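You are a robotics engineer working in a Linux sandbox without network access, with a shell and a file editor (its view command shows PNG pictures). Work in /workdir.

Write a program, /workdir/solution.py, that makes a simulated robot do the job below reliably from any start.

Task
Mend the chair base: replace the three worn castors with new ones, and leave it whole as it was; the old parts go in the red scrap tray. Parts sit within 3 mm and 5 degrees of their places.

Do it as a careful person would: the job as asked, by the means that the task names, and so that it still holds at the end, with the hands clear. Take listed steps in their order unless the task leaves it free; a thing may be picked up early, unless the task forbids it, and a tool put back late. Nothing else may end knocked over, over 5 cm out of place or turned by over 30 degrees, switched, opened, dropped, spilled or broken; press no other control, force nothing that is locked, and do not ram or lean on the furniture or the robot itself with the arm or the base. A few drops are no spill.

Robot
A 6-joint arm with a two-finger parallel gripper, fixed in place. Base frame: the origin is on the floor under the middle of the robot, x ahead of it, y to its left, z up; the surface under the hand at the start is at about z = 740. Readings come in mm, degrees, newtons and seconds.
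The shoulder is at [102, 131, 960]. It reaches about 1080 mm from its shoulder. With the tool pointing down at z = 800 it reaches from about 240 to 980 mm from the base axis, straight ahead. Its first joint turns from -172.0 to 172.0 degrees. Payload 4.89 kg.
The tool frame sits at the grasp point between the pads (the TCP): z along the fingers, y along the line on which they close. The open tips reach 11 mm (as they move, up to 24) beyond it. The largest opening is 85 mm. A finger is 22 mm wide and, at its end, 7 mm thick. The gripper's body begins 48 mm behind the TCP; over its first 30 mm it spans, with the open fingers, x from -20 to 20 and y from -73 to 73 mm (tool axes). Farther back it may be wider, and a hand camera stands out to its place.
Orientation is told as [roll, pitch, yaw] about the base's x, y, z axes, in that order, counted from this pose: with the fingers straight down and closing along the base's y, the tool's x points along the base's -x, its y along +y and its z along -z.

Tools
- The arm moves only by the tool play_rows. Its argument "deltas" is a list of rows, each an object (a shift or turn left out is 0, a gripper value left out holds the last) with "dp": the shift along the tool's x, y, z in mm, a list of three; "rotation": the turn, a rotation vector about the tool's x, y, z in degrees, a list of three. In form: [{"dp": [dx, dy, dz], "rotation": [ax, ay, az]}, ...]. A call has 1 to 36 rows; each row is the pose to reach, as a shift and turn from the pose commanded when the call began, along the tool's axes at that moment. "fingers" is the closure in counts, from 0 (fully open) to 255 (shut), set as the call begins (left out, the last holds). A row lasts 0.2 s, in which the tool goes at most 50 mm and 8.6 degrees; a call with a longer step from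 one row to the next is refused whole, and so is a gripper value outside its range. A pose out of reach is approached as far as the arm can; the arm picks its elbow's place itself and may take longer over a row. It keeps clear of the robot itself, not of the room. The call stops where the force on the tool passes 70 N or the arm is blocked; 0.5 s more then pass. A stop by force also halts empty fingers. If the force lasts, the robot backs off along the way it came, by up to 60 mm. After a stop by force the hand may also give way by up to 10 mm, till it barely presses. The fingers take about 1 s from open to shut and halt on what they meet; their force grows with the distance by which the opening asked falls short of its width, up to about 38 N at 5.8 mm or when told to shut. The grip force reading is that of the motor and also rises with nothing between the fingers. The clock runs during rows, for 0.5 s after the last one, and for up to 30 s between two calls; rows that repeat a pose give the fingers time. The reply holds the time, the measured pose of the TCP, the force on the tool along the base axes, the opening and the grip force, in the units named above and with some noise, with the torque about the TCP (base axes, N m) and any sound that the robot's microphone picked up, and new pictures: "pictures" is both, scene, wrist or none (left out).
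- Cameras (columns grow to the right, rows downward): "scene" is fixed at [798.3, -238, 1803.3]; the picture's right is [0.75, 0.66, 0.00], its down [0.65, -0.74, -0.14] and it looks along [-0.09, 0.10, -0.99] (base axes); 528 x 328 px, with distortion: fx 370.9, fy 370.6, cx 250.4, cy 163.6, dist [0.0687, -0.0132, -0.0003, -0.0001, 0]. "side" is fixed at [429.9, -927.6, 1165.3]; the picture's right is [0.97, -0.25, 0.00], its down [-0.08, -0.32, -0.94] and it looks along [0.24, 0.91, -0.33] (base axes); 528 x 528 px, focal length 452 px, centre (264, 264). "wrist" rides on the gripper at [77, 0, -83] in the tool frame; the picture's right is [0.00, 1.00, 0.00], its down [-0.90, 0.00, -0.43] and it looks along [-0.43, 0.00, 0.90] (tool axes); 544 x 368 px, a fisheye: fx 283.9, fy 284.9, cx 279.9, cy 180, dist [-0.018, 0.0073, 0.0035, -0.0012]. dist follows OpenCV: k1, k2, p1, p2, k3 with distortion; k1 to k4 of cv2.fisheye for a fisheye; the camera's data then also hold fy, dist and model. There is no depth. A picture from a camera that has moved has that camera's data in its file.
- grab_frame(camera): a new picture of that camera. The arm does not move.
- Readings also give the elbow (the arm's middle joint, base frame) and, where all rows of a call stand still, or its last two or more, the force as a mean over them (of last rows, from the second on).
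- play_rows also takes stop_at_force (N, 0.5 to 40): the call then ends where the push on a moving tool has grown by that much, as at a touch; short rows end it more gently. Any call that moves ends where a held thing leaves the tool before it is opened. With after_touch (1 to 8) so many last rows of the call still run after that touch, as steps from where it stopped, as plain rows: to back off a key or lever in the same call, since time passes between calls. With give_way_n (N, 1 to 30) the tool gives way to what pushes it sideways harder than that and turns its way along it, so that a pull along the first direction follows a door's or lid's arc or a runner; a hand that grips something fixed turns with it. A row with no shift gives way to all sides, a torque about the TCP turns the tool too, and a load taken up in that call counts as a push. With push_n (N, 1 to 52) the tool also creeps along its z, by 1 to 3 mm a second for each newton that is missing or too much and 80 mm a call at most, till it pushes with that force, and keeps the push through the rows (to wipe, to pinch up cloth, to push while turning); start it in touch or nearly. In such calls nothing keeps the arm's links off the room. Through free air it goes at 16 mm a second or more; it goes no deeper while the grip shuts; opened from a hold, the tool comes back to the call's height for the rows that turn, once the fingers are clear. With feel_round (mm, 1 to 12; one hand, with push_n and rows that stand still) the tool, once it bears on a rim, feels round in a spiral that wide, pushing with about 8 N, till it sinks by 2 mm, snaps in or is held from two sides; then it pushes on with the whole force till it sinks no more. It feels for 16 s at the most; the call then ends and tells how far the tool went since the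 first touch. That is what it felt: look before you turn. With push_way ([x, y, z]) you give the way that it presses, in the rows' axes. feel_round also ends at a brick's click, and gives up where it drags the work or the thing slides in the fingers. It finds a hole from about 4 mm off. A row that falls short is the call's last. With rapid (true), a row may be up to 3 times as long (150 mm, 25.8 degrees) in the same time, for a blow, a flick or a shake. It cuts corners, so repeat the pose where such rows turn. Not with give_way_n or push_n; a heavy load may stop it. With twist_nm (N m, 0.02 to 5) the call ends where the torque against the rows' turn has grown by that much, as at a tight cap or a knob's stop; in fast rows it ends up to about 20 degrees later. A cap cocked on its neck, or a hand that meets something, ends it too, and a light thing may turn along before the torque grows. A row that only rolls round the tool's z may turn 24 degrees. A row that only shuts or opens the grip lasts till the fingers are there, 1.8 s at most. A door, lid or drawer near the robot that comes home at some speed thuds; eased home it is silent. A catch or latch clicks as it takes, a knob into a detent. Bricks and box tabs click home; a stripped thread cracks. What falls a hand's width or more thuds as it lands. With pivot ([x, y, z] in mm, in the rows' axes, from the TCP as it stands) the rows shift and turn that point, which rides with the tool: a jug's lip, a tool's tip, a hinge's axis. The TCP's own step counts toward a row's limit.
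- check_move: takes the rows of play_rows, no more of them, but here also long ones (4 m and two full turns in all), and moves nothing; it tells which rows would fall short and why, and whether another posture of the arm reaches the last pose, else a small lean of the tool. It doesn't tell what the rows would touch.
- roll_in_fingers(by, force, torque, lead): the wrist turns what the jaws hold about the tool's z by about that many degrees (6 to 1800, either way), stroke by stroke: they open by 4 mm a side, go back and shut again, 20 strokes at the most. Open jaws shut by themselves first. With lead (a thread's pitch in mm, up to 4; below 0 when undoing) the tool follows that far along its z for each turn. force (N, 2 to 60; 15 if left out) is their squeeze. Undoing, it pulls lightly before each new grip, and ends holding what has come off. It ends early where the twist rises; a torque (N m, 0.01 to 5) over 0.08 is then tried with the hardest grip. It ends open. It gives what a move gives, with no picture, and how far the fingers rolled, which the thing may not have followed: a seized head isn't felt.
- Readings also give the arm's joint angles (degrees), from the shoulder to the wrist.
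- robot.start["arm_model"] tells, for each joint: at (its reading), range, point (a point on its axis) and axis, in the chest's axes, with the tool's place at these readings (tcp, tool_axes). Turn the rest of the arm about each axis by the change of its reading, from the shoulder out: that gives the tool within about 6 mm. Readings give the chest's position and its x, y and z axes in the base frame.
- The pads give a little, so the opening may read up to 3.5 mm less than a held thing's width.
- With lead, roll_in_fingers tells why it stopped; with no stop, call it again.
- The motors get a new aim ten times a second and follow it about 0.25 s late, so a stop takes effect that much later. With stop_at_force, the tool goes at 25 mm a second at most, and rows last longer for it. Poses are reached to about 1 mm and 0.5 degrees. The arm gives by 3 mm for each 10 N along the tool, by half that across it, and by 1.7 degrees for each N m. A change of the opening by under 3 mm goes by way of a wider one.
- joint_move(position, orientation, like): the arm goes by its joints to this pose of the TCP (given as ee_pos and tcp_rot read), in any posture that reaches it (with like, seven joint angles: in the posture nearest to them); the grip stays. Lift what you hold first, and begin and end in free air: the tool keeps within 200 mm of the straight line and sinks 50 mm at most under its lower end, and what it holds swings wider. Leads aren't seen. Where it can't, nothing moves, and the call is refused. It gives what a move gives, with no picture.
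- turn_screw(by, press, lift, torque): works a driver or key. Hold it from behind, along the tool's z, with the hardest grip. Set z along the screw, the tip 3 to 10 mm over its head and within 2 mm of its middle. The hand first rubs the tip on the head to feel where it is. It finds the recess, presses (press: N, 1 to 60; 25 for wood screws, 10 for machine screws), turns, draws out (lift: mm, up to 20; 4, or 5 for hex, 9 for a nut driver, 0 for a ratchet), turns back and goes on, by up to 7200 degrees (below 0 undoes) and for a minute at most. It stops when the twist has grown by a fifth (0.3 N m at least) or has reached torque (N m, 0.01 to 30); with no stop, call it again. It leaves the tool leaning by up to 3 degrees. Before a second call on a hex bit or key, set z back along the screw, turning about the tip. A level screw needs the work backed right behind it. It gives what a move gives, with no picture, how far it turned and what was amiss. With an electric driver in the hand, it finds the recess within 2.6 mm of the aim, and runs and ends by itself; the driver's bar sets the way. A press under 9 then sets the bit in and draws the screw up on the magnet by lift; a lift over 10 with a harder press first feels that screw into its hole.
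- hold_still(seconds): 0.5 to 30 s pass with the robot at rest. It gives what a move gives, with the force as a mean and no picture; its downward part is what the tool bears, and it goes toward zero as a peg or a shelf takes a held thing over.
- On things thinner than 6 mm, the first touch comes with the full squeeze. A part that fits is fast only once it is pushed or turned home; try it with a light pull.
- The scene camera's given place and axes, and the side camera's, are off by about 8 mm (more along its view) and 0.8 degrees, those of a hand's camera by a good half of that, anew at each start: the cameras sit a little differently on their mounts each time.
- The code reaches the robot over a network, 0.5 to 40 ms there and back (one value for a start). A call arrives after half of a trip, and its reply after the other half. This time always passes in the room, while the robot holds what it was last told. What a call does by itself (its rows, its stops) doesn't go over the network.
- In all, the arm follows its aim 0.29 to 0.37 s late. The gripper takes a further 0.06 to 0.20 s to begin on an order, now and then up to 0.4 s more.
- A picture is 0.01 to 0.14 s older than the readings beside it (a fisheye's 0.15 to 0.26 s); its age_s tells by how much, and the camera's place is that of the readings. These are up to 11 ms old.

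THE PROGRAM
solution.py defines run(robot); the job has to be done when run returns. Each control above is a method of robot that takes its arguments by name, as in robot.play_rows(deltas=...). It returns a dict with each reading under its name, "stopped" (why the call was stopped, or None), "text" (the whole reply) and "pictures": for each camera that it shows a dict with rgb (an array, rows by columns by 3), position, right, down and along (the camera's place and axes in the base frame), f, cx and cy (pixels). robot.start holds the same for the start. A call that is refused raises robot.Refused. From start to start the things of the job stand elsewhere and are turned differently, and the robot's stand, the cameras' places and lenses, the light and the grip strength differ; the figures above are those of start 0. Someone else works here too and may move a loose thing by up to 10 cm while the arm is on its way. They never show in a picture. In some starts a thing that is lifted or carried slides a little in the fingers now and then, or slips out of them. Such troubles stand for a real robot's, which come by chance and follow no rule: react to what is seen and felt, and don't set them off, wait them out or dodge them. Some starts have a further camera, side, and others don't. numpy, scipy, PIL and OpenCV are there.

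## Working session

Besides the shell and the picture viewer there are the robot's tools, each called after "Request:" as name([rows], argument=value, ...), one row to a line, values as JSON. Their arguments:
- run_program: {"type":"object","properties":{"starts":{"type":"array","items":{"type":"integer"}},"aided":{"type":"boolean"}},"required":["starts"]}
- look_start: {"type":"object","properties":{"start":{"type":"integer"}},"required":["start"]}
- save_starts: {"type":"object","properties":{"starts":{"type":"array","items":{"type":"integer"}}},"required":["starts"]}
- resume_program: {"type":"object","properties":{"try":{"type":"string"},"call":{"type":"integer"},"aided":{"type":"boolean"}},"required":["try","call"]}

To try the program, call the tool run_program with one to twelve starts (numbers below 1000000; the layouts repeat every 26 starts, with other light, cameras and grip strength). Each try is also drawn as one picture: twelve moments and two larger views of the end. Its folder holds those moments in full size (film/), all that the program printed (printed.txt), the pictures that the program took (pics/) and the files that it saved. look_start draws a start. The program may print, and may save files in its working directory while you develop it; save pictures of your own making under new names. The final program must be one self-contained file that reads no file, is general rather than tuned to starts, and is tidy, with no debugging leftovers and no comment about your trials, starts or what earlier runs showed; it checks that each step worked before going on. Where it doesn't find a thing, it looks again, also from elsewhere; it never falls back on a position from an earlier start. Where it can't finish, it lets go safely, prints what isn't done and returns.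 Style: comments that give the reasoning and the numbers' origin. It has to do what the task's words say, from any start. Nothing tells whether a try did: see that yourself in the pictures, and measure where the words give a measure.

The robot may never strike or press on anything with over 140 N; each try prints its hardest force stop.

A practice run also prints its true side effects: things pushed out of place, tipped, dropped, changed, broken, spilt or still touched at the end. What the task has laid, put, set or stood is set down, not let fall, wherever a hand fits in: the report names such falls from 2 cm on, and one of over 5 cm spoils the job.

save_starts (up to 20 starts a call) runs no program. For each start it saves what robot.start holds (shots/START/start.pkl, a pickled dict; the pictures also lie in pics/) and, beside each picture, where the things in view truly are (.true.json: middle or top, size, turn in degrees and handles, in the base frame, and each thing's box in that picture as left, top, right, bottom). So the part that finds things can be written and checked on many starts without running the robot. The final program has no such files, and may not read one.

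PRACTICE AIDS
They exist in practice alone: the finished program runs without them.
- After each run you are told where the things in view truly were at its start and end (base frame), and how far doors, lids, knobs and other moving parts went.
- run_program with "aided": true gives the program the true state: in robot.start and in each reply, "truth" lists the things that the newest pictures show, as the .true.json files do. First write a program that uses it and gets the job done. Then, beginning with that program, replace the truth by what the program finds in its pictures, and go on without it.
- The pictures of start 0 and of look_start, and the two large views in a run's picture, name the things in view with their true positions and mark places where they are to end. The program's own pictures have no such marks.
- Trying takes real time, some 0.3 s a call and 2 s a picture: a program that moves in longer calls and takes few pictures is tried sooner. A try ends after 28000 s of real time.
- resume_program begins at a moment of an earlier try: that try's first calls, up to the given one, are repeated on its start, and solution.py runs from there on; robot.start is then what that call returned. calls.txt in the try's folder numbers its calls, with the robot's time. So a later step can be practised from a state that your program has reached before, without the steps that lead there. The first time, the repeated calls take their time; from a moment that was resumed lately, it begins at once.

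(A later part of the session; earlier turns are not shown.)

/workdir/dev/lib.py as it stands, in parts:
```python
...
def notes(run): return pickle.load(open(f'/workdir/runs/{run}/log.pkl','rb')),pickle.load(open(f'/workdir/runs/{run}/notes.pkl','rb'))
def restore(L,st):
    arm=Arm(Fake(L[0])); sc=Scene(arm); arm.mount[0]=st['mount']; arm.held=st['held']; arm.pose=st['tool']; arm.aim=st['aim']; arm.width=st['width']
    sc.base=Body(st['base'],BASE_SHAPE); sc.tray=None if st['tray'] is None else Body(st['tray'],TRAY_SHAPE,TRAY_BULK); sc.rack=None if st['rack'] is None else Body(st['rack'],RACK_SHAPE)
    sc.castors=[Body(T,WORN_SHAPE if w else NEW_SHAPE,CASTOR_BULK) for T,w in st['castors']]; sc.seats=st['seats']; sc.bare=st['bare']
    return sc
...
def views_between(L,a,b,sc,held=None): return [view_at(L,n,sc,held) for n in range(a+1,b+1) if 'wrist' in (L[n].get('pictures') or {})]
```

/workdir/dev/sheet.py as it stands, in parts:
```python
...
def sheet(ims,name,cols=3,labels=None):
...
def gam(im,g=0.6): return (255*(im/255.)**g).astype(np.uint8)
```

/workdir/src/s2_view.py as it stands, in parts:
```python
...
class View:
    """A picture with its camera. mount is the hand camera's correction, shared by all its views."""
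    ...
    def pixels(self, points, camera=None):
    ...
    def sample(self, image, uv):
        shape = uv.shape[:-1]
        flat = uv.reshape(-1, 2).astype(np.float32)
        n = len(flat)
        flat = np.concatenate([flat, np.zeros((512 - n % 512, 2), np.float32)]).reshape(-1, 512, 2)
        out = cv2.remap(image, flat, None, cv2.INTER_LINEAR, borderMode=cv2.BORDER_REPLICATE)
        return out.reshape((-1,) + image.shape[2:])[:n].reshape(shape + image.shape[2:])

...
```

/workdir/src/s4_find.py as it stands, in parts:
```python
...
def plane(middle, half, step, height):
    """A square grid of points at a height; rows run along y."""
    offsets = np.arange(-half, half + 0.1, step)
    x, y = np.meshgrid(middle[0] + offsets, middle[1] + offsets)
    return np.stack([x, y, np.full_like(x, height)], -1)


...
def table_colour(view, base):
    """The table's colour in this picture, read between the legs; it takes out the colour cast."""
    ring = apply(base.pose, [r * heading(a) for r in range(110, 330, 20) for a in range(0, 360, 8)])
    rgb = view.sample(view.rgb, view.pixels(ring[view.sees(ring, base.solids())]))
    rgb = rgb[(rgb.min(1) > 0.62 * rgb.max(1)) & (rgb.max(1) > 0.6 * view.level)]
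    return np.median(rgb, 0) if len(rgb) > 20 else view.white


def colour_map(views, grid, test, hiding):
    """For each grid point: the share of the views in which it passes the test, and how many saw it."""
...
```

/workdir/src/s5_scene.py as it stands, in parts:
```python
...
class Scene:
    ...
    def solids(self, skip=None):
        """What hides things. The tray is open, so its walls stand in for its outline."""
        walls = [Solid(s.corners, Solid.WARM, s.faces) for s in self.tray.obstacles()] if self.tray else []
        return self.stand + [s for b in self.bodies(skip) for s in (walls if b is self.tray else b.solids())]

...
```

```bash
cd /workdir && cat dev/wrap.py dev/lib.py dev/t_drop.py dev/p1.py dev/q2.py dev/q3.py dev/top.py; ls runs
```

```text
import pickle, time, traceback
np.set_printoptions(precision=1, suppress=True, linewidth=160)
_LOG, _NOTES, _T0, _OUT = [], [], time.time(), open('trace.txt', 'w')
def say(*a): print('[%d %.0fs]' % (len(_LOG) - 1, time.time() - _T0), *a, file=_OUT, flush=True)
def tell(T):
    R = T[:3, :3]; return '%s yaw %.1f tilt %.1f lean %.1f' % ((T[:3, 3] - 17 * R[:, 2]).round(1), bearing(R[:, 0]), np.degrees(np.arccos(np.clip(R[2, 2], -1, 1))), np.degrees(np.arcsin(np.clip(R[2, 1], -1, 1))))
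def near(T):
    c = T[:3, 3] - 17 * T[:3, 2]
    ts = [t for t in (_LOG[-1].get('truth') or []) if 'castor' in t['name'] and 'rack' not in t['name'] and 'centre' in t]
    if not ts: return ''
    t = min(ts, key=lambda t: np.linalg.norm(t['centre'] - c)); return '| true d=%s yaw %s tilt %s' % (c - t['centre'], t.get('yaw'), t.get('tilt'))
class Recorder:
    def __init__(s, robot):
        s.r = robot; s.start = robot.start; s.Refused = robot.Refused; _LOG.append(robot.start)
    def __getattr__(s, name):
        def call(**kw):
            d = getattr(s.r, name)(**kw); d = dict(d); d['asked'] = (name, kw); _LOG.append(d)
            if 'feel_round' in kw: say('   FEEL', [l for l in d['text'].splitlines() if not l.startswith(('t:','ee_','tcp','joint','elbow','chest','grip','grasp','wrist','ft_'))])
            if d.get('stopped') or d.get('heard'): say('   stop:', 'guard' if 'as much as was asked' in str(d.get('stopped')) else d.get('stopped'), '| heard', d.get('heard'), 'at', d.get('ee_pos'), 'F', d.get('ft_force'), 'w', d.get('grip_width'))
            return d
        return call
def state(sc):
    b = lambda x: None if x is None else x.pose.copy()
    return dict(call=len(_LOG) - 1, base=b(sc.base), tray=b(sc.tray), rack=b(sc.rack), castors=[(c.pose.copy(), c.worn) for c in sc.castors], seats=list(sc.seats), bare=sc.bare,
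                mount=sc.arm.mount[0].copy(), held=sc.arm.held, tool=sc.arm.pose, aim=sc.arm.aim, width=sc.arm.width)
def hook(cls, name, after=None):
    f = getattr(cls, name)
    def g(self, *a, **k):
        sc = getattr(self, 'scene', self); st = state(sc); st['name'] = name; st['args'] = [x.pose.copy() if isinstance(x, Body) else x if isinstance(x, np.ndarray) else None for x in a]; _NOTES.append(st)
        try: r = f(self, *a, **k)
        except Trouble as t:
            say(name, 'TROUBLE', t); raise
        st['after'] = state(sc)
        if after: after(self, st, r, *a, **k)
        return r
    setattr(cls, name, g)
def _loose(sc, st, r, *a):
    say('stock: base', sc.base.place, 'mount', sc.arm.mount[0][:3, 3], 'tray', sc.tray.place, 'rack', sc.rack and sc.rack.place, 'bare', len(sc.bare))
    for c in sc.castors:
        if sc.seat_of(c) is None: say('   ', 'worn' if c.worn else 'new', tell(c.pose))
    say('    seated', [('W' if c.worn else 'N') + '%.1f' % bearing(c.pose[:3, 0]) for c in sc.castors if sc.seat_of(c) is not None])
def _lean(T): return np.degrees(np.arccos(-T[2, 2]))
def _plan(j, st, p, c):
    say('plan', c.place, 'none' if p is None else 'c%.1f g%.1f w%d/%d lean %.0f>%.0f out%d tilt>%.0f' % (p.cost, p.grip.cost, p.grip.width, p.opening, _lean(c.pose @ p.grip.tool), _lean(p.target @ p.grip.tool), len(p.way_out), np.degrees(np.arccos(min(p.target[2, 2], 1)))))
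def _held(sc, st, r, c):
    D = sc.arm.held @ inverse(st['held']); say('in hand: shift', sc.arm.held[:3, 3] - st['held'][:3, 3], 'turn', turn_of(D[:3, :3]), 'tip', apply(sc.arm.held, STEM_TIP) - apply(st['held'], STEM_TIP), 'merit', r, tell(c.pose), near(c.pose))
hook(Scene, 'find_loose', _loose); hook(Job, 'plan_new', _plan); hook(Scene, 'measure_held', _held); hook(Scene, 'confirm_tray')
hook(Scene, 'measure', lambda sc, st, r, c: say('measured', len(r), tell(c.pose), near(c.pose)))
hook(Scene, 'confirm', lambda sc, st, r, c, v: say('confirmed', tell(c.pose), near(c.pose)))
hook(Job, 'take', lambda j, st, r, c, p, v: say('taken', 'worn' if c.worn else 'new', 'c%.1f g%.1f' % (p.cost, p.grip.cost), 'w', j.arm.width, 'lean %.0f' % _lean(j.arm.pose)))
hook(Job, 'let_go', lambda j, st, r, *a: say('let go', tell(st['tool'] @ st['held'])))
hook(Job, 'insert'); hook(Job, 'set_down')
for _n in ('check_seats', 'take_stock'):
    if hasattr(Scene, _n): hook(Scene, _n)
_run = run
def run(robot):
    try: _run(Recorder(robot))
    except Exception: say(traceback.format_exc()); print(traceback.format_exc()[-600:])
    finally:
        say('end, robot time', [d['t'] for d in _LOG if 't' in d][-1], 'pictures', sum(bool(d.get('pictures')) for d in _LOG))
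        pickle.dump(_LOG, open('log.pkl', 'wb')); pickle.dump(_NOTES, open('notes.pkl', 'wb'))
import glob as _g, sys, pickle, time, json
sys.path.insert(0,'/workdir/dev')
for _f in sorted(_g.glob('/workdir/src/s[0-9]*.py')): exec(compile(open(_f).read(),_f,'exec'))
from sheet import sheet,gam
np.set_printoptions(precision=2,suppress=True,linewidth=160)
def tcp(d): return pose(d['ee_pos'],Rotation.from_euler('xyz',d['tcp_rot'],degrees=True).as_matrix()@Arm.DOWN)
def draw(v,solids,others=(),s=2,im=None,reach=2):
    if im is None: im=cv2.resize(gam(np.asarray(v.lens['rgb'])[:,:,::-1]),None,fx=s,fy=s,interpolation=cv2.INTER_CUBIC)
    p,n,t=outline(v,solids,others)
    if len(p):
        off,cl=edges(v,p,n,t,reach)
        for q,o,c in zip(v.pixels(p),off,cl): cv2.circle(im,(int((q[0]+.5)*s),int((q[1]+.5)*s)),1 if s>1.5 else 0,(0,255,0) if abs(o)<1 and c>.15 else (0,0,255),-1)
    return im
class Fake:
    class Refused(Exception): pass
    def __init__(s,start): s.start=start
def shot(i): return pickle.load(open(f'/workdir/shots/{i}/start.pkl','rb'))
def load(run):
    L=pickle.load(open(f'/workdir/runs/{run}/log.pkl','rb')); arm=Arm(Fake(L[0])); V=[]
    for n,d in enumerate(L[1:],1):
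        if 'ee_pos' in d: arm.read(d)
        elif 'wrist' in d.get('pictures',{}):
            v=View(d['pictures']['wrist'],arm.mount,placed(finger_shapes(round(arm.width))+PALM,arm.pose)); v.tool=arm.pose; v.width=arm.width; v.truth=d.get('truth'); v.call=n; V.append(v)
    return L,arm,V
def tell(T):
    R=T[:3,:3]; return '%s yaw %.0f tilt %.1f lean %.0f'%((T[:3,3]-16.5*R[:,2]).round(1),bearing(R[:,0]),np.degrees(np.arccos(R[2,2])),np.degrees(np.arcsin(R[2,1])))
def latest(start): return sorted(_g.glob(f'/workdir/runs/*_start{start}'))[-1].split('/')[-1]
def notes(run): return pickle.load(open(f'/workdir/runs/{run}/log.pkl','rb')),pickle.load(open(f'/workdir/runs/{run}/notes.pkl','rb'))
def restore(L,st):
    arm=Arm(Fake(L[0])); sc=Scene(arm); arm.mount[0]=st['mount']; arm.held=st['held']; arm.pose=st['tool']; arm.aim=st['aim']; arm.width=st['width']
    sc.base=Body(st['base'],BASE_SHAPE); sc.tray=None if st['tray'] is None else Body(st['tray'],TRAY_SHAPE,TRAY_BULK); sc.rack=None if st['rack'] is None else Body(st['rack'],RACK_SHAPE)
    sc.castors=[Body(T,WORN_SHAPE if w else NEW_SHAPE,CASTOR_BULK) for T,w in st['castors']]; sc.seats=st['seats']; sc.bare=st['bare']
    return sc
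def view_at(L,n,sc,held=None):
    d=next(d for d in L[n::-1] if 'ee_pos' in d); T=tcp(d)
    v=View(L[n]['pictures']['wrist'],sc.arm.mount,placed(finger_shapes(round(d['grip_width']))+PALM+([] if held is None else placed(CASTOR_BULK,held)),T)); v.tool=T; v.width=d['grip_width']; v.truth=L[n].get('truth'); v.call=n
    v.white=table_colour(v,sc.base); return v
def views_between(L,a,b,sc,held=None): return [view_at(L,n,sc,held) for n in range(a+1,b+1) if 'wrist' in (L[n].get('pictures') or {})]


def run(robot):
    job = Job(robot); sc, arm = job.scene, job.arm
    Scene.find_loose_ = Scene.find_loose
    sc.survey()
    rng = np.random.default_rng(int(abs(sc.base.place[0] * 7 + sc.base.place[1])))
    for n, c in enumerate([c for c in sc.castors if c.worn]):
        P = Planner(sc, c)
        if n == 0 and rng.random() < 0.6: T = P.tray_places(0, 45)
        else:
            pl = sc.bare[np.linalg.norm(sc.bare - sc.base.place, axis=1) < 300]; pl = pl[rng.permutation(len(pl))[:8]] + 75 * Z
            T = P.resting(pl, np.zeros(8), np.arange(0, 360, 45), [(lying(t, 0, l), 35, rng.random()) for t, l in ((0, 0), (42, 0), (-20, 25), (70, -30))], 10)
        plan = P.plan(T, lambda g: 0 if g.cost < SURE else np.inf)
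        if plan is None: continue
        try:
            job.take(c, plan, []); sc.travel(job.tool_for(plan.target)); job.let_go()
        except Trouble as t: say(t)
    sc.castors = [c for c in sc.castors if not c.worn or sc.seat_of(c) is not None]
    st = state(sc); st['name'] = 'dropped'; V = sc.overview(); st['after'] = state(sc); _NOTES.append(st)
    T = {tuple(t['centre']) for d in _LOG[st['call'] + 1:] for t in d.get('truth') or [] if t['name'] == 'worn castor' and 'centre' in t and 700 < t['centre'][2] < 840}
    for p in T:
        st = state(sc); st['name'] = 'close'; st['args'] = [np.array(p)]; sc.look_round(np.array(p) + rng.normal(0, 6, 3), 3); st['after'] = state(sc); _NOTES.append(st)
from lib import *
import glob
def truth_scene(i,sign=1):
    T={}
    for f in glob.glob(f'/workdir/shots/{i}/pics/*.true.json'):
        for t in json.load(open(f))['things']:
            if 'centre' in t: T[(t['name'],tuple(t['centre']))]=t
    arm=Arm(Fake(shot(i))); sc=Scene(arm)
    seated=[t for t in T.values() if t['name'] in('castor','worn castor') and t['centre'][2]>840]
    hub=np.mean([t['centre'] for t in seated],0)+18*heading(seated[0]['yaw']); hub[2]=740
    d=np.array(seated[0]['centre'])+18*heading(seated[0]['yaw'])-hub
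    sc.base=Body(pose(hub,turn(bearing(d)*Z)),BASE_SHAPE)
    for t in seated: sc.castors.append(Body(pose(np.array(t['centre'])+17.5*Z,turn(t['yaw']*Z)),WORN_SHAPE if 'worn' in t['name'] else NEW_SHAPE,CASTOR_BULK))
    sc.seats=[c.pose for c in sc.castors]
    for t in T.values():
        if t['name']=='red scrap tray': sc.tray=Body(pose((*t['centre'][:2],740),turn(t['yaw']*Z)),TRAY_SHAPE,TRAY_BULK)
        if t['name']=='castor rack': sc.rack=Body(pose((*t['centre'][:2],740),turn((t['yaw']+90)*Z)),RACK_SHAPE)
        if t['name']=='castor' and t['centre'][2]<840:
            if t['tilt']==90: R=lying(0,t['yaw'],90*sign)
            elif t['tilt']==43: R=lying(40.8,t['yaw']+sign*13.4,16*sign); R=turn((t['yaw']-bearing(R[:,0]))*Z)@R
            else: R=lying(t['tilt'],t['yaw']+(180 if t['tilt']>90 else 0))
            sc.castors.append(Body(pose(np.array(t['centre'])+16.5*R[:,2]+.7*Z,R),NEW_SHAPE,CASTOR_BULK))
    v=View(shot(i)['pictures']['scene']); v.white=table_colour(v,sc.base); hid=sc.base.solids()
    if sc.tray is None: sc.tray=find_block([v],sc.base,hid,is_red,TRAY,TRAY_SHAPE,TRAY_BULK)
    if sc.rack is None: sc.rack=find_block([v],sc.base,hid,is_wood,RACK,RACK_SHAPE,None)
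    g=plane((0,0),420,24,0).reshape(-1,3); g=g[(abs(g[:,1])<220)&(g[:,0]<350)]
    sc.bare=apply(pose(hub,turn(seated[0]['yaw']*Z)),g)
    return sc
def lean(T): return np.degrees(np.arccos(-T[2,2]))
def say(c,p): return 'none' if p is None else 'c%.1f w%d/%d lean %.0f>%.0f out%d tilt>%.0f'%(p.cost,p.grip.width,p.opening,lean(c.pose@p.grip.tool),lean(p.target@p.grip.tool),len(p.way_out),np.degrees(np.arccos(p.target[2,2])))
if __name__=='__main__':
  t0=time.time(); print(len(grips()),time.time()-t0)
  for i in map(int,sys.argv[2:]):
    sc=truth_scene(i,int(sys.argv[1])); t0=time.time(); out=[]
    worn=sorted([c for c in sc.castors if c.worn],key=lambda c:np.linalg.norm(c.place-sc.tray.place))
    for n,c in enumerate(worn):
        P=Planner(sc,c); p=P.plan(P.tray_places(2-n),lambda g:0 if g.cost<SURE else np.inf); out.append('none' if p is None else '%.1f'%p.cost)
        if p: c.pose=p.target
        else: sc.castors.remove(c)
    print(i,'worn',out,'%.1fs'%(time.time()-t0),flush=True)
    for step in range(9):
        loose=[c for c in sc.castors if not c.worn and sc.seat_of(c) is None]
        if not loose: break
        t0=time.time(); opts=[]
        for c in loose:
            P=Planner(sc,c); p=P.plan(P.free_seats(),lambda g:.5*(not shows_stem(g,sc.arm.camera)) if g.cost<SURE else np.inf)
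            if p: opts.append((p.cost,c,p))
            if p is None or p.cost>2:
                q=P.plan(P.table_places(c.place))
                if q: opts.append((q.cost+1,c,q))
        if not opts: print('    STUCK',[(np.degrees(np.arccos(c.pose[2,2])).round(),c.place.round()) for c in loose]); break
        _,c,p=min(opts,key=lambda o:o[0])
        if p.cost>1 or p.target[2,2]<.99: print('    tilt %3.0f r %3.0f:'%(np.degrees(np.arccos(c.pose[2,2])),np.linalg.norm((c.place-sc.base.place)[:2])),say(c,p),'g%.1f'%p.grip.cost,'%.1fs'%(time.time()-t0),flush=True)
        c.pose=p.target
from lib import *
def true_loose(L):
    return np.array(list({tuple(t['centre']) for d in L for t in (d.get('truth') or []) if t['name']=='castor' and 'centre' in t and t['centre'][2]<840}))
for start in map(int,sys.argv[1:]):
    L,N=notes(latest(start)); st=[s for s in N if s['name']=='find_loose'][0]; sc=restore(L,st); sc.tray=Body(st['after']['tray'],TRAY_SHAPE,TRAY_BULK); sc.rack=Body(st['after']['rack'],RACK_SHAPE)
    V=views_between(L,0,st['call'],sc); TL=true_loose(L[:st['after']['call']])
    W=views_between(L,st['call'],st['after']['call'],sc)
    for spot in dark_spots(V,sc.base.place,560,sc.table,sc.solids()):
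        seeing=[v for v in V if v.sees(spot[None], sc.base.solids())[0]]
        close=[v for v in W if np.linalg.norm(np.cross(spot-v.eye,v.pose[:3,2]))<50 and np.linalg.norm(spot-v.eye)<330][:3]
        for name,U in (('ov',seeing),('close',close)):
            if not U: continue
            m,c=find_castor(spot,U,sc.solids(),sc.table); d=np.linalg.norm(TL-(c.place-17*c.pose[:3,2]),axis=1).min()
            print(start,name,len(U),spot.round(),'m %.2f s %.2f b %.2f err %.0f'%(m,support(c,U,sc.solids())[0],blackness(c.pose,U,sc.solids()),d),tell(c.pose),flush=True)
            if name=='ov': best=(d,c)
            else: best=min(best,(d,c),key=lambda x:x[0])
        if best[0]<4: sc.castors.append(best[1])
from lib import *
ims=[];lab=[]
def err(T,truth):
    c=T[:3,3]-17*T[:3,2]; t=min([t for t in truth if 'castor' in t['name'] and 'rack' not in t['name'] and 'centre' in t],key=lambda t:np.linalg.norm(t['centre']-c))
    return c-t['centre'],np.degrees(np.arccos(min(T[2,2],1)))-t['tilt'],t['name']
for run in sys.argv[1:]:
    L,N=notes(run)
    for st in N:
        if st['name']!='measure_held': continue
        sc=restore(L,st); v=view_at(L,st['call']+1,sc); was=st['tool']@st['held']
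        e0=err(was,v.truth); c=Body(was,WORN_SHAPE if 'worn' in e0[2] else NEW_SHAPE); t0=time.time()
        others=in_line(sc.solids(),[v],c.place); s0=support(c,[v],others)
        m=find_held(c,v,st['tool'],others); e1=err(c.pose,v.truth)
        print(len(ims),run,st['call'],e0[2][:4],'prior',e0[0].round(1),'%.1f'%e0[1],'s %.2f'%s0[0],'fit',e1[0].round(1),'%.1f'%e1[1],'m %.2f'%m,s0[1],'%.1fs'%(time.time()-t0))
        ims.append(draw(v,c.solids(),others,s=1.2)[100:,150:520])
sheet(ims,'a.png',6)
from p1 import *
def top(sc,extra=(),s=0.55,half=(330,470),pts=()):
    R=turn((bearing(sc.seats[0][:3,0])+90)*Z); hub=sc.base.place
    im=np.full((int(2*half[1]*s),int(2*half[0]*s),3),225,np.uint8)
    px=lambda p:(((np.asarray(p)-hub)@R)[...,:2]*(s,-s)+(half[0]*s,half[1]*s)).astype(np.int32)
    def dr(solids,col,fill=True):
        for so in solids:
            h=cv2.convexHull(px(so.corners))
            if fill: cv2.fillConvexPoly(im,h,col)
            cv2.polylines(im,[h],True,(0,0,0) if fill else col,1)
    if sc.tray: dr(sc.tray.solids(),(90,90,230))
    if sc.rack: dr(sc.rack.solids(),(110,180,220))
    for c in sc.castors:
        if sc.seat_of(c) is None: dr(sorted(c.solids(),key=lambda s:s.middle[2]),(170,170,170) if c.worn else (110,110,110))
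    dr(sc.base.solids(),(200,60,0),False)
    for c in sc.castors:
        if sc.seat_of(c) is not None: dr(c.obstacles()[:1],(0,160,0),False)
    dr(extra,(255,0,255),False)
    for p in pts: cv2.circle(im,tuple(map(int,px(p))),1,(0,120,0),-1)
    for c in sc.castors:
        if sc.seat_of(c) is None and not c.worn: cv2.putText(im,'%.0f'%np.degrees(np.arccos(c.pose[2,2])),tuple(map(int,px(c.place)+(16,14))),0,.4,(0,0,200),1)
    return im
if __name__=='__main__':
    ids=list(map(int,sys.argv[1:])); sheet([top(truth_scene(i)) for i in ids],'a.png',5,ids)
004_start0
005_start0
006_start0
007_start1
007_start7
008_start1
008_start7
009_start27
009_start28
009_start32
009_start33
009_start35
009_start38
009_start39
009_start42
010_start0
011_start0
012_start1
012_start2
012_start3
012_start4
013_start13
013_start14
013_start5
013_start6
013_start8
013_start9
```

```bash
cd /workdir && export OMP_NUM_THREADS=1 OPENBLAS_NUM_THREADS=1 && cat dev/sheet.py && cat > dev/w1.py <<'E'
from lib import *
ims=[];lab=[]
for s in (5,6,8,9,13,14):
    L,N=notes(f'013_start{s}')
    for st in N:
        if st['name']!='close' or 'after' not in st: continue
        sc=restore(L,st); V=views_between(L,st['call'],st['after']['call'],sc); p=st['args'][0]
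        t=[t for v in V for t in v.truth if t['name']=='worn castor' and 'centre' in t and np.linalg.norm(t['centre']-p)<3]
        print(s,p,t[0] if t else None,len(V))
        for v in V:
            u,w=v.pixels(p).astype(int); im=np.pad(np.asarray(v.lens['rgb'])[:,:,::-1],((80,80),(80,80),(0,0)))[w+10:w+150,u+10:u+150]
            ims.append(cv2.resize(im,None,fx=1.5,fy=1.5,interpolation=cv2.INTER_CUBIC))
sheet(ims,'a.png',9)
E
cd dev && python w1.py
```

```text
import sys,cv2,numpy as np,glob
def sheet(ims,name,cols=3,labels=None):
    h=max(i.shape[0] for i in ims);w=max(i.shape[1] for i in ims)
    rows=(len(ims)+cols-1)//cols
    M=np.zeros((rows*h,cols*w,3),np.uint8)
    for k,im in enumerate(ims):
        im=im.copy()
        cv2.putText(im,str(labels[k] if labels else k),(3,16),0,0.55,(0,255,255),1)
        M[k//cols*h:k//cols*h+im.shape[0],k%cols*w:k%cols*w+im.shape[1]]=im
    cv2.imwrite(name,M)
def gam(im,g=0.6): return (255*(im/255.)**g).astype(np.uint8)
5 [ 803. -112.  762.] {'name': 'worn castor', 'centre': [803.0, -112.0, 762.0], 'size': [59.0, 46.0, 83.0], 'yaw': -65.0, 'tilt': 43, 'foot_top_z': [707.0, 817.0]} 3
5 [639. 106. 773.] {'name': 'worn castor', 'centre': [639.0, 106.0, 773.0], 'size': [59.0, 46.0, 83.0], 'yaw': 153.0, 'tilt': 117, 'foot_top_z': [727.0, 818.0]} 3
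5 [ 738. -236.  762.] {'name': 'worn castor', 'centre': [738.0, -236.0, 762.0], 'size': [59.0, 46.0, 83.0], 'yaw': -43.0, 'tilt': 42, 'foot_top_z': [711.0, 813.0]} 3
6 [538. 237. 766.] {'name': 'worn castor', 'centre': [538.0, 237.0, 766.0], 'size': [59.0, 46.0, 83.0], 'yaw': 44.0, 'tilt': 42, 'foot_top_z': [715.0, 817.0]} 3
6 [842. -88. 778.] {'name': 'worn castor', 'centre': [842.0, -88.0, 778.0], 'size': [59.0, 46.0, 83.0], 'yaw': 21.0, 'tilt': 142, 'foot_top_z': [727.0, 829.0]} 3
6 [779. 218. 762.] {'name': 'worn castor', 'centre': [779.0, 218.0, 762.0], 'size': [59.0, 46.0, 83.0], 'yaw': -27.0, 'tilt': 43, 'foot_top_z': [707.0, 817.0]} 3
8 [736.  93. 768.] {'name': 'worn castor', 'centre': [736.0, 93.0, 768.0], 'size': [59.0, 46.0, 83.0], 'yaw': 15.0, 'tilt': 71, 'foot_top_z': [727.0, 809.0]} 3
8 [763.  17. 783.] {'name': 'worn castor', 'centre': [763.0, 17.0, 783.0], 'size': [59.0, 46.0, 83.0], 'yaw': -55.0, 'tilt': 6, 'foot_top_z': [738.0, 829.0]} 3
8 [ 891. -196.  764.] {'name': 'worn castor', 'centre': [891.0, -196.0, 764.0], 'size': [59.0, 46.0, 83.0], 'yaw': -55.0, 'tilt': 71, 'foot_top_z': [723.0, 805.0]} 3
9 [ 675. -313.  773.] {'name': 'worn castor', 'centre': [675.0, -313.0, 773.0], 'size': [59.0, 46.0, 83.0], 'yaw': 54.0, 'tilt': 117, 'foot_top_z': [727.0, 818.0]} 3
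9 [ 849. -208.  762.] {'name': 'worn castor', 'centre': [849.0, -208.0, 762.0], 'size': [59.0, 46.0, 83.0], 'yaw': -36.0, 'tilt': 43, 'foot_top_z': [707.0, 817.0]} 3
9 [656.  89. 768.] {'name': 'worn castor', 'centre': [656.0, 89.0, 768.0], 'size': [59.0, 46.0, 83.0], 'yaw': -10.0, 'tilt': 71, 'foot_top_z': [727.0, 809.0]} 3
13 [729. 137. 763.] {'name': 'worn castor', 'centre': [729.0, 137.0, 763.0], 'size': [59.0, 46.0, 83.0], 'yaw': 138.0, 'tilt': 90, 'foot_top_z': [740.0, 786.0]} 3
13 [ 566. -117.  773.] {'name': 'worn castor', 'centre': [566.0, -117.0, 773.0], 'size': [59.0, 46.0, 83.0], 'yaw': -73.0, 'tilt': 117, 'foot_top_z': [727.0, 818.0]} 3
13 [643. 171. 766.] {'name': 'worn castor', 'centre': [643.0, 171.0, 766.0], 'size': [59.0, 46.0, 83.0], 'yaw': 43.0, 'tilt': 42, 'foot_top_z': [715.0, 817.0]} 3
14 [400.  11. 766.] {'name': 'worn castor', 'centre': [400.0, 11.0, 766.0], 'size': [59.0, 46.0, 83.0], 'yaw': 66.0, 'tilt': 42, 'foot_top_z': [715.0, 817.0]} 3
14 [ 740. -311.  763.] {'name': 'worn castor', 'centre': [740.0, -311.0, 763.0], 'size': [59.0, 46.0, 83.0], 'yaw': 88.0, 'tilt': 90, 'foot_top_z': [740.0, 786.0]} 3
14 [ 642. -390.  763.] {'name': 'worn castor', 'centre': [642.0, -390.0, 763.0], 'size': [59.0, 46.0, 83.0], 'yaw': -16.0, 'tilt': 90, 'foot_top_z': [740.0, 786.0]} 3
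```

View /workdir/dev/a.png

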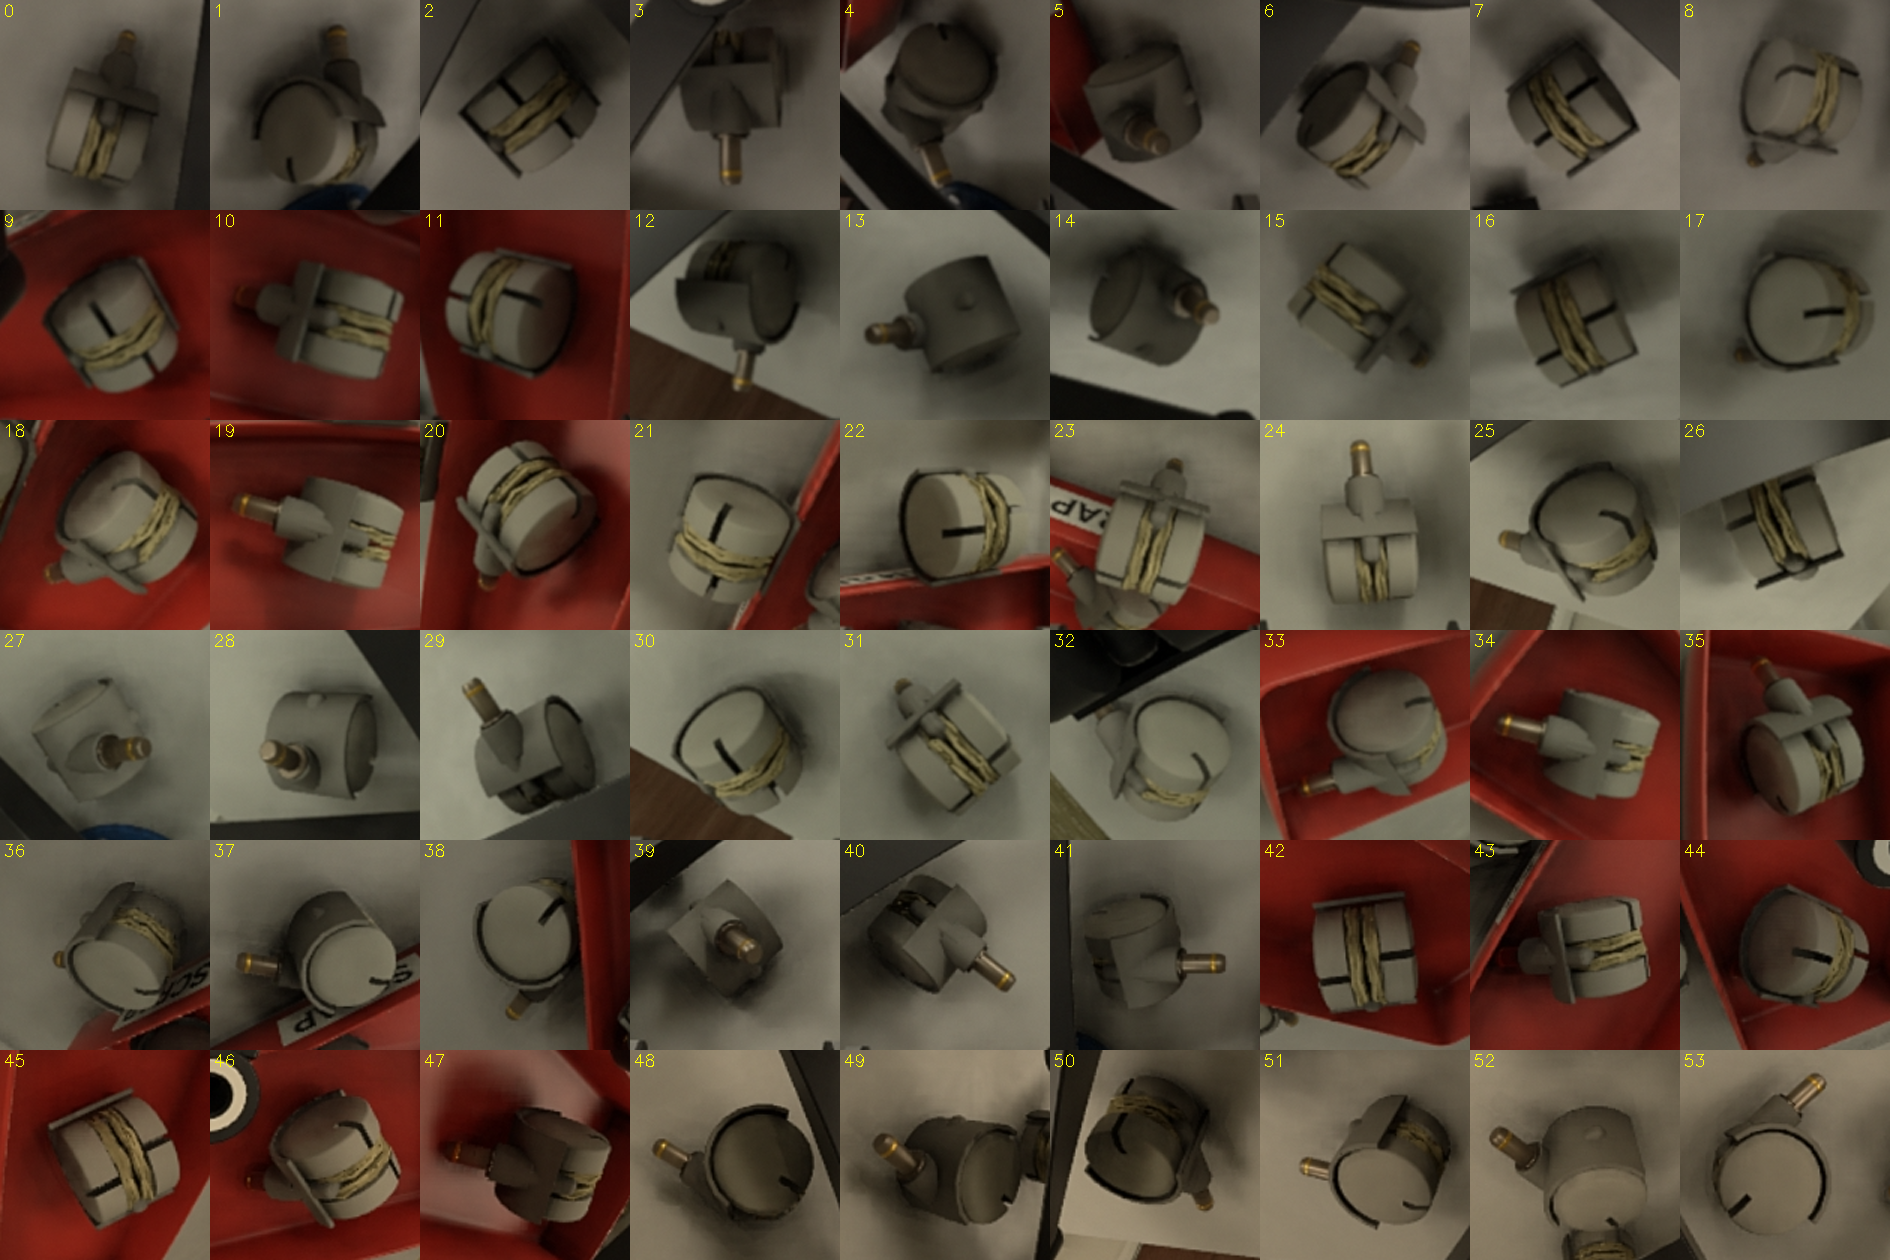

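```bash
cd /workdir/dev && export OMP_NUM_THREADS=1 OPENBLAS_NUM_THREADS=1 && cat > w2.py <<'E'
from lib import *
ims=[];lab=[]
for s in (5,9,13,14):
    L,N=notes(f'013_start{s}')
    st=[x for x in N if x['name']=='dropped'][0]
    sc=restore(L,st); V=views_between(L,st['call'],st['after']['call'],sc)
    for v in V[:5]: ims.append(cv2.resize(gam(np.asarray(v.lens['rgb'])[:,:,::-1],.8),None,fx=.75,fy=.75,interpolation=cv2.INTER_AREA))
sheet(ims,'a.png',5)
E
python w2.py
```

```text
(no output)
```

View /workdir/dev/a.png

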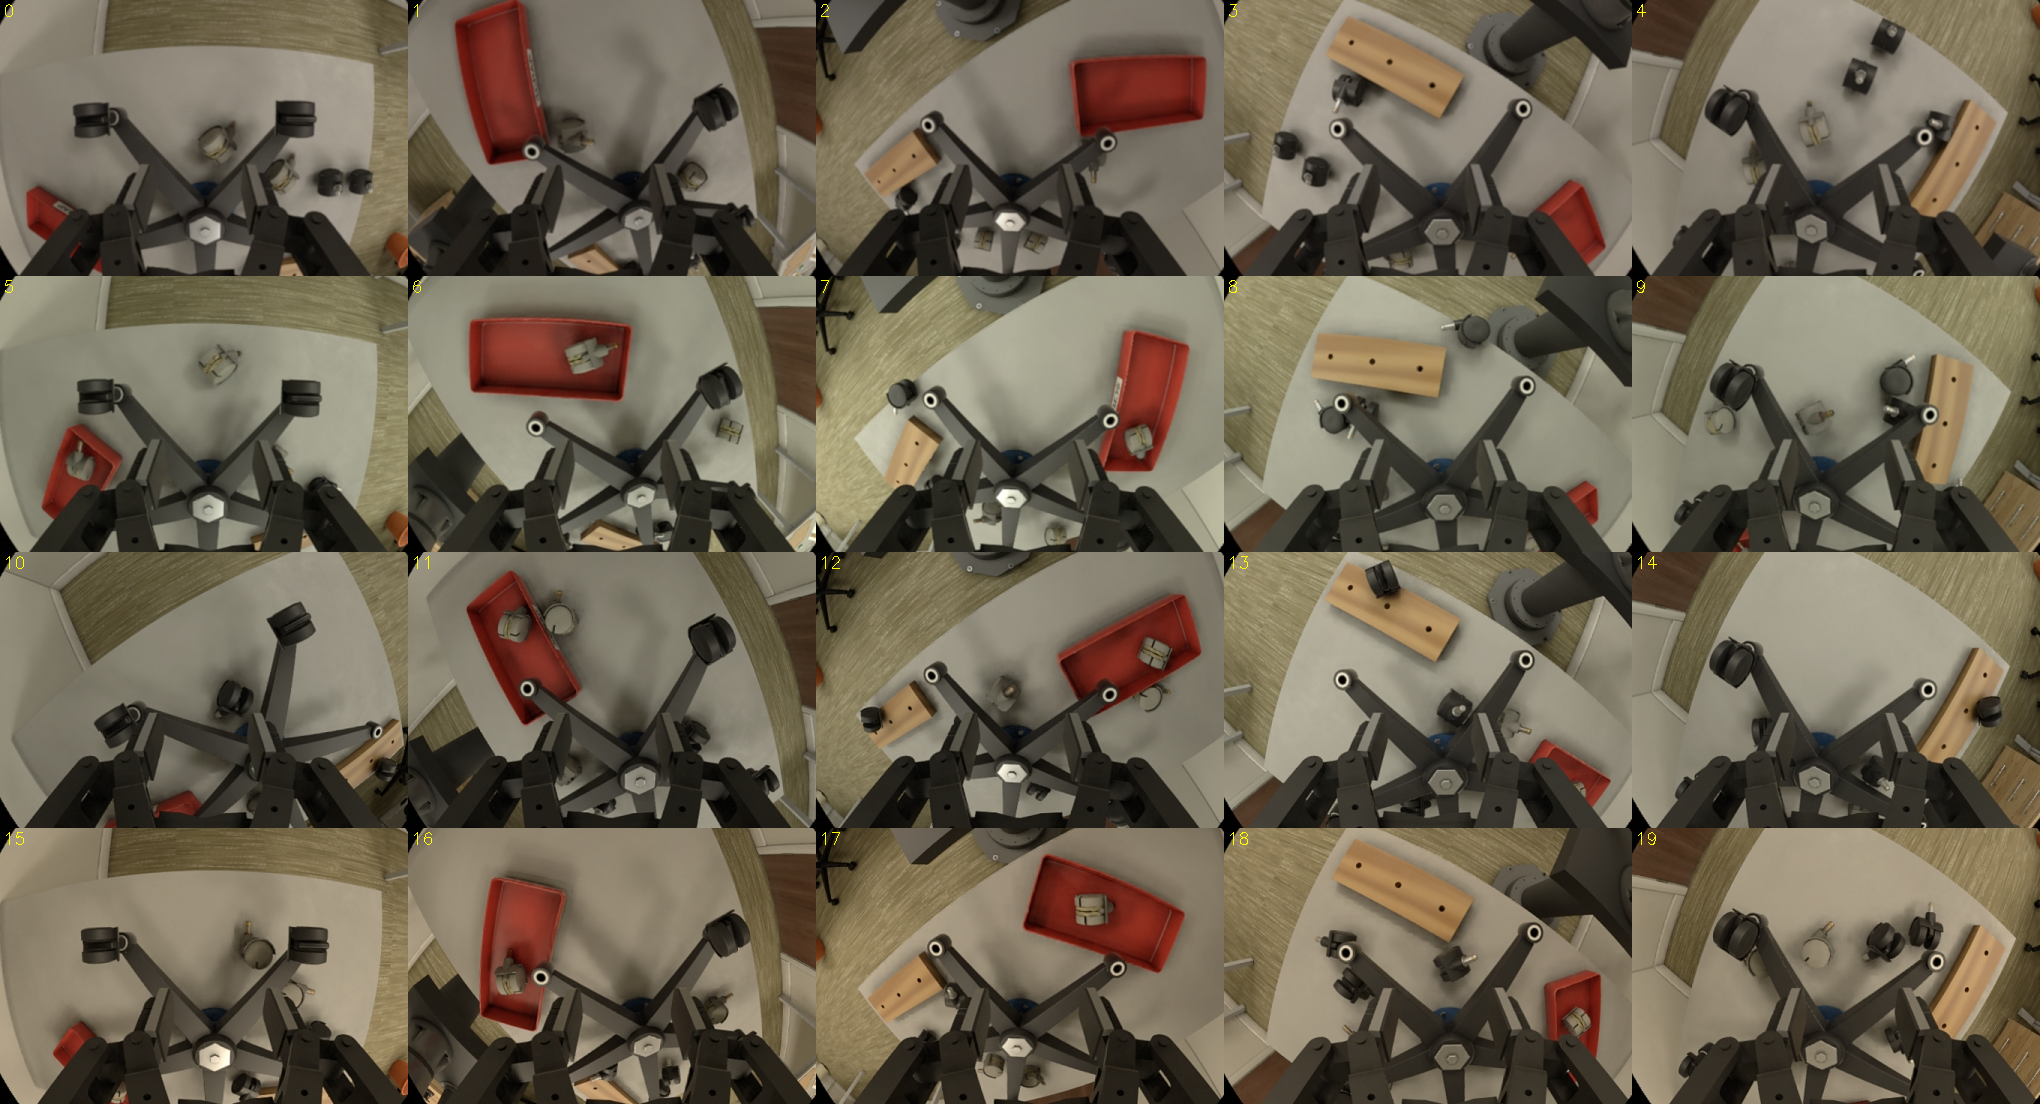

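```bash
cd /workdir/dev && export OMP_NUM_THREADS=1 OPENBLAS_NUM_THREADS=1 && cat > w3.py <<'E'
from lib import *
ims=[];lab=[]
for s in (5,6,8,9,13,14):
    L,N=notes(f'013_start{s}')
    st=[x for x in N if x['name']=='dropped'][0]
    sc=restore(L,st); V=views_between(L,st['call'],st['after']['call'],sc)
    g=plane(sc.base.place,720,6,sc.table)
    sv=View(L[0]['pictures']['scene']); sv.white=table_colour(sv,sc.base)
    hid=sc.stand+sc.base.solids()
    sh,seen=colour_map(V,g,is_bare,hid); s2,seen2=colour_map([sv],g,is_bare,hid)
    a=np.dstack([sh,sh,np.where(seen==0,1,sh)]); b=np.dstack([s2,s2,np.where(seen2==0,1,s2)])
    c=sv.sample(sv.rgb,sv.pixels(g))[...,::-1]/255
    ims.append((np.vstack([a,b,c,np.dstack([seen/5]*3)])*255).clip(0,255).astype(np.uint8))
sheet([cv2.resize(i,None,fx=1.3,fy=1.3) for i in ims],'a.png',6)
E
python w3.py
```

```text
(no output)
```

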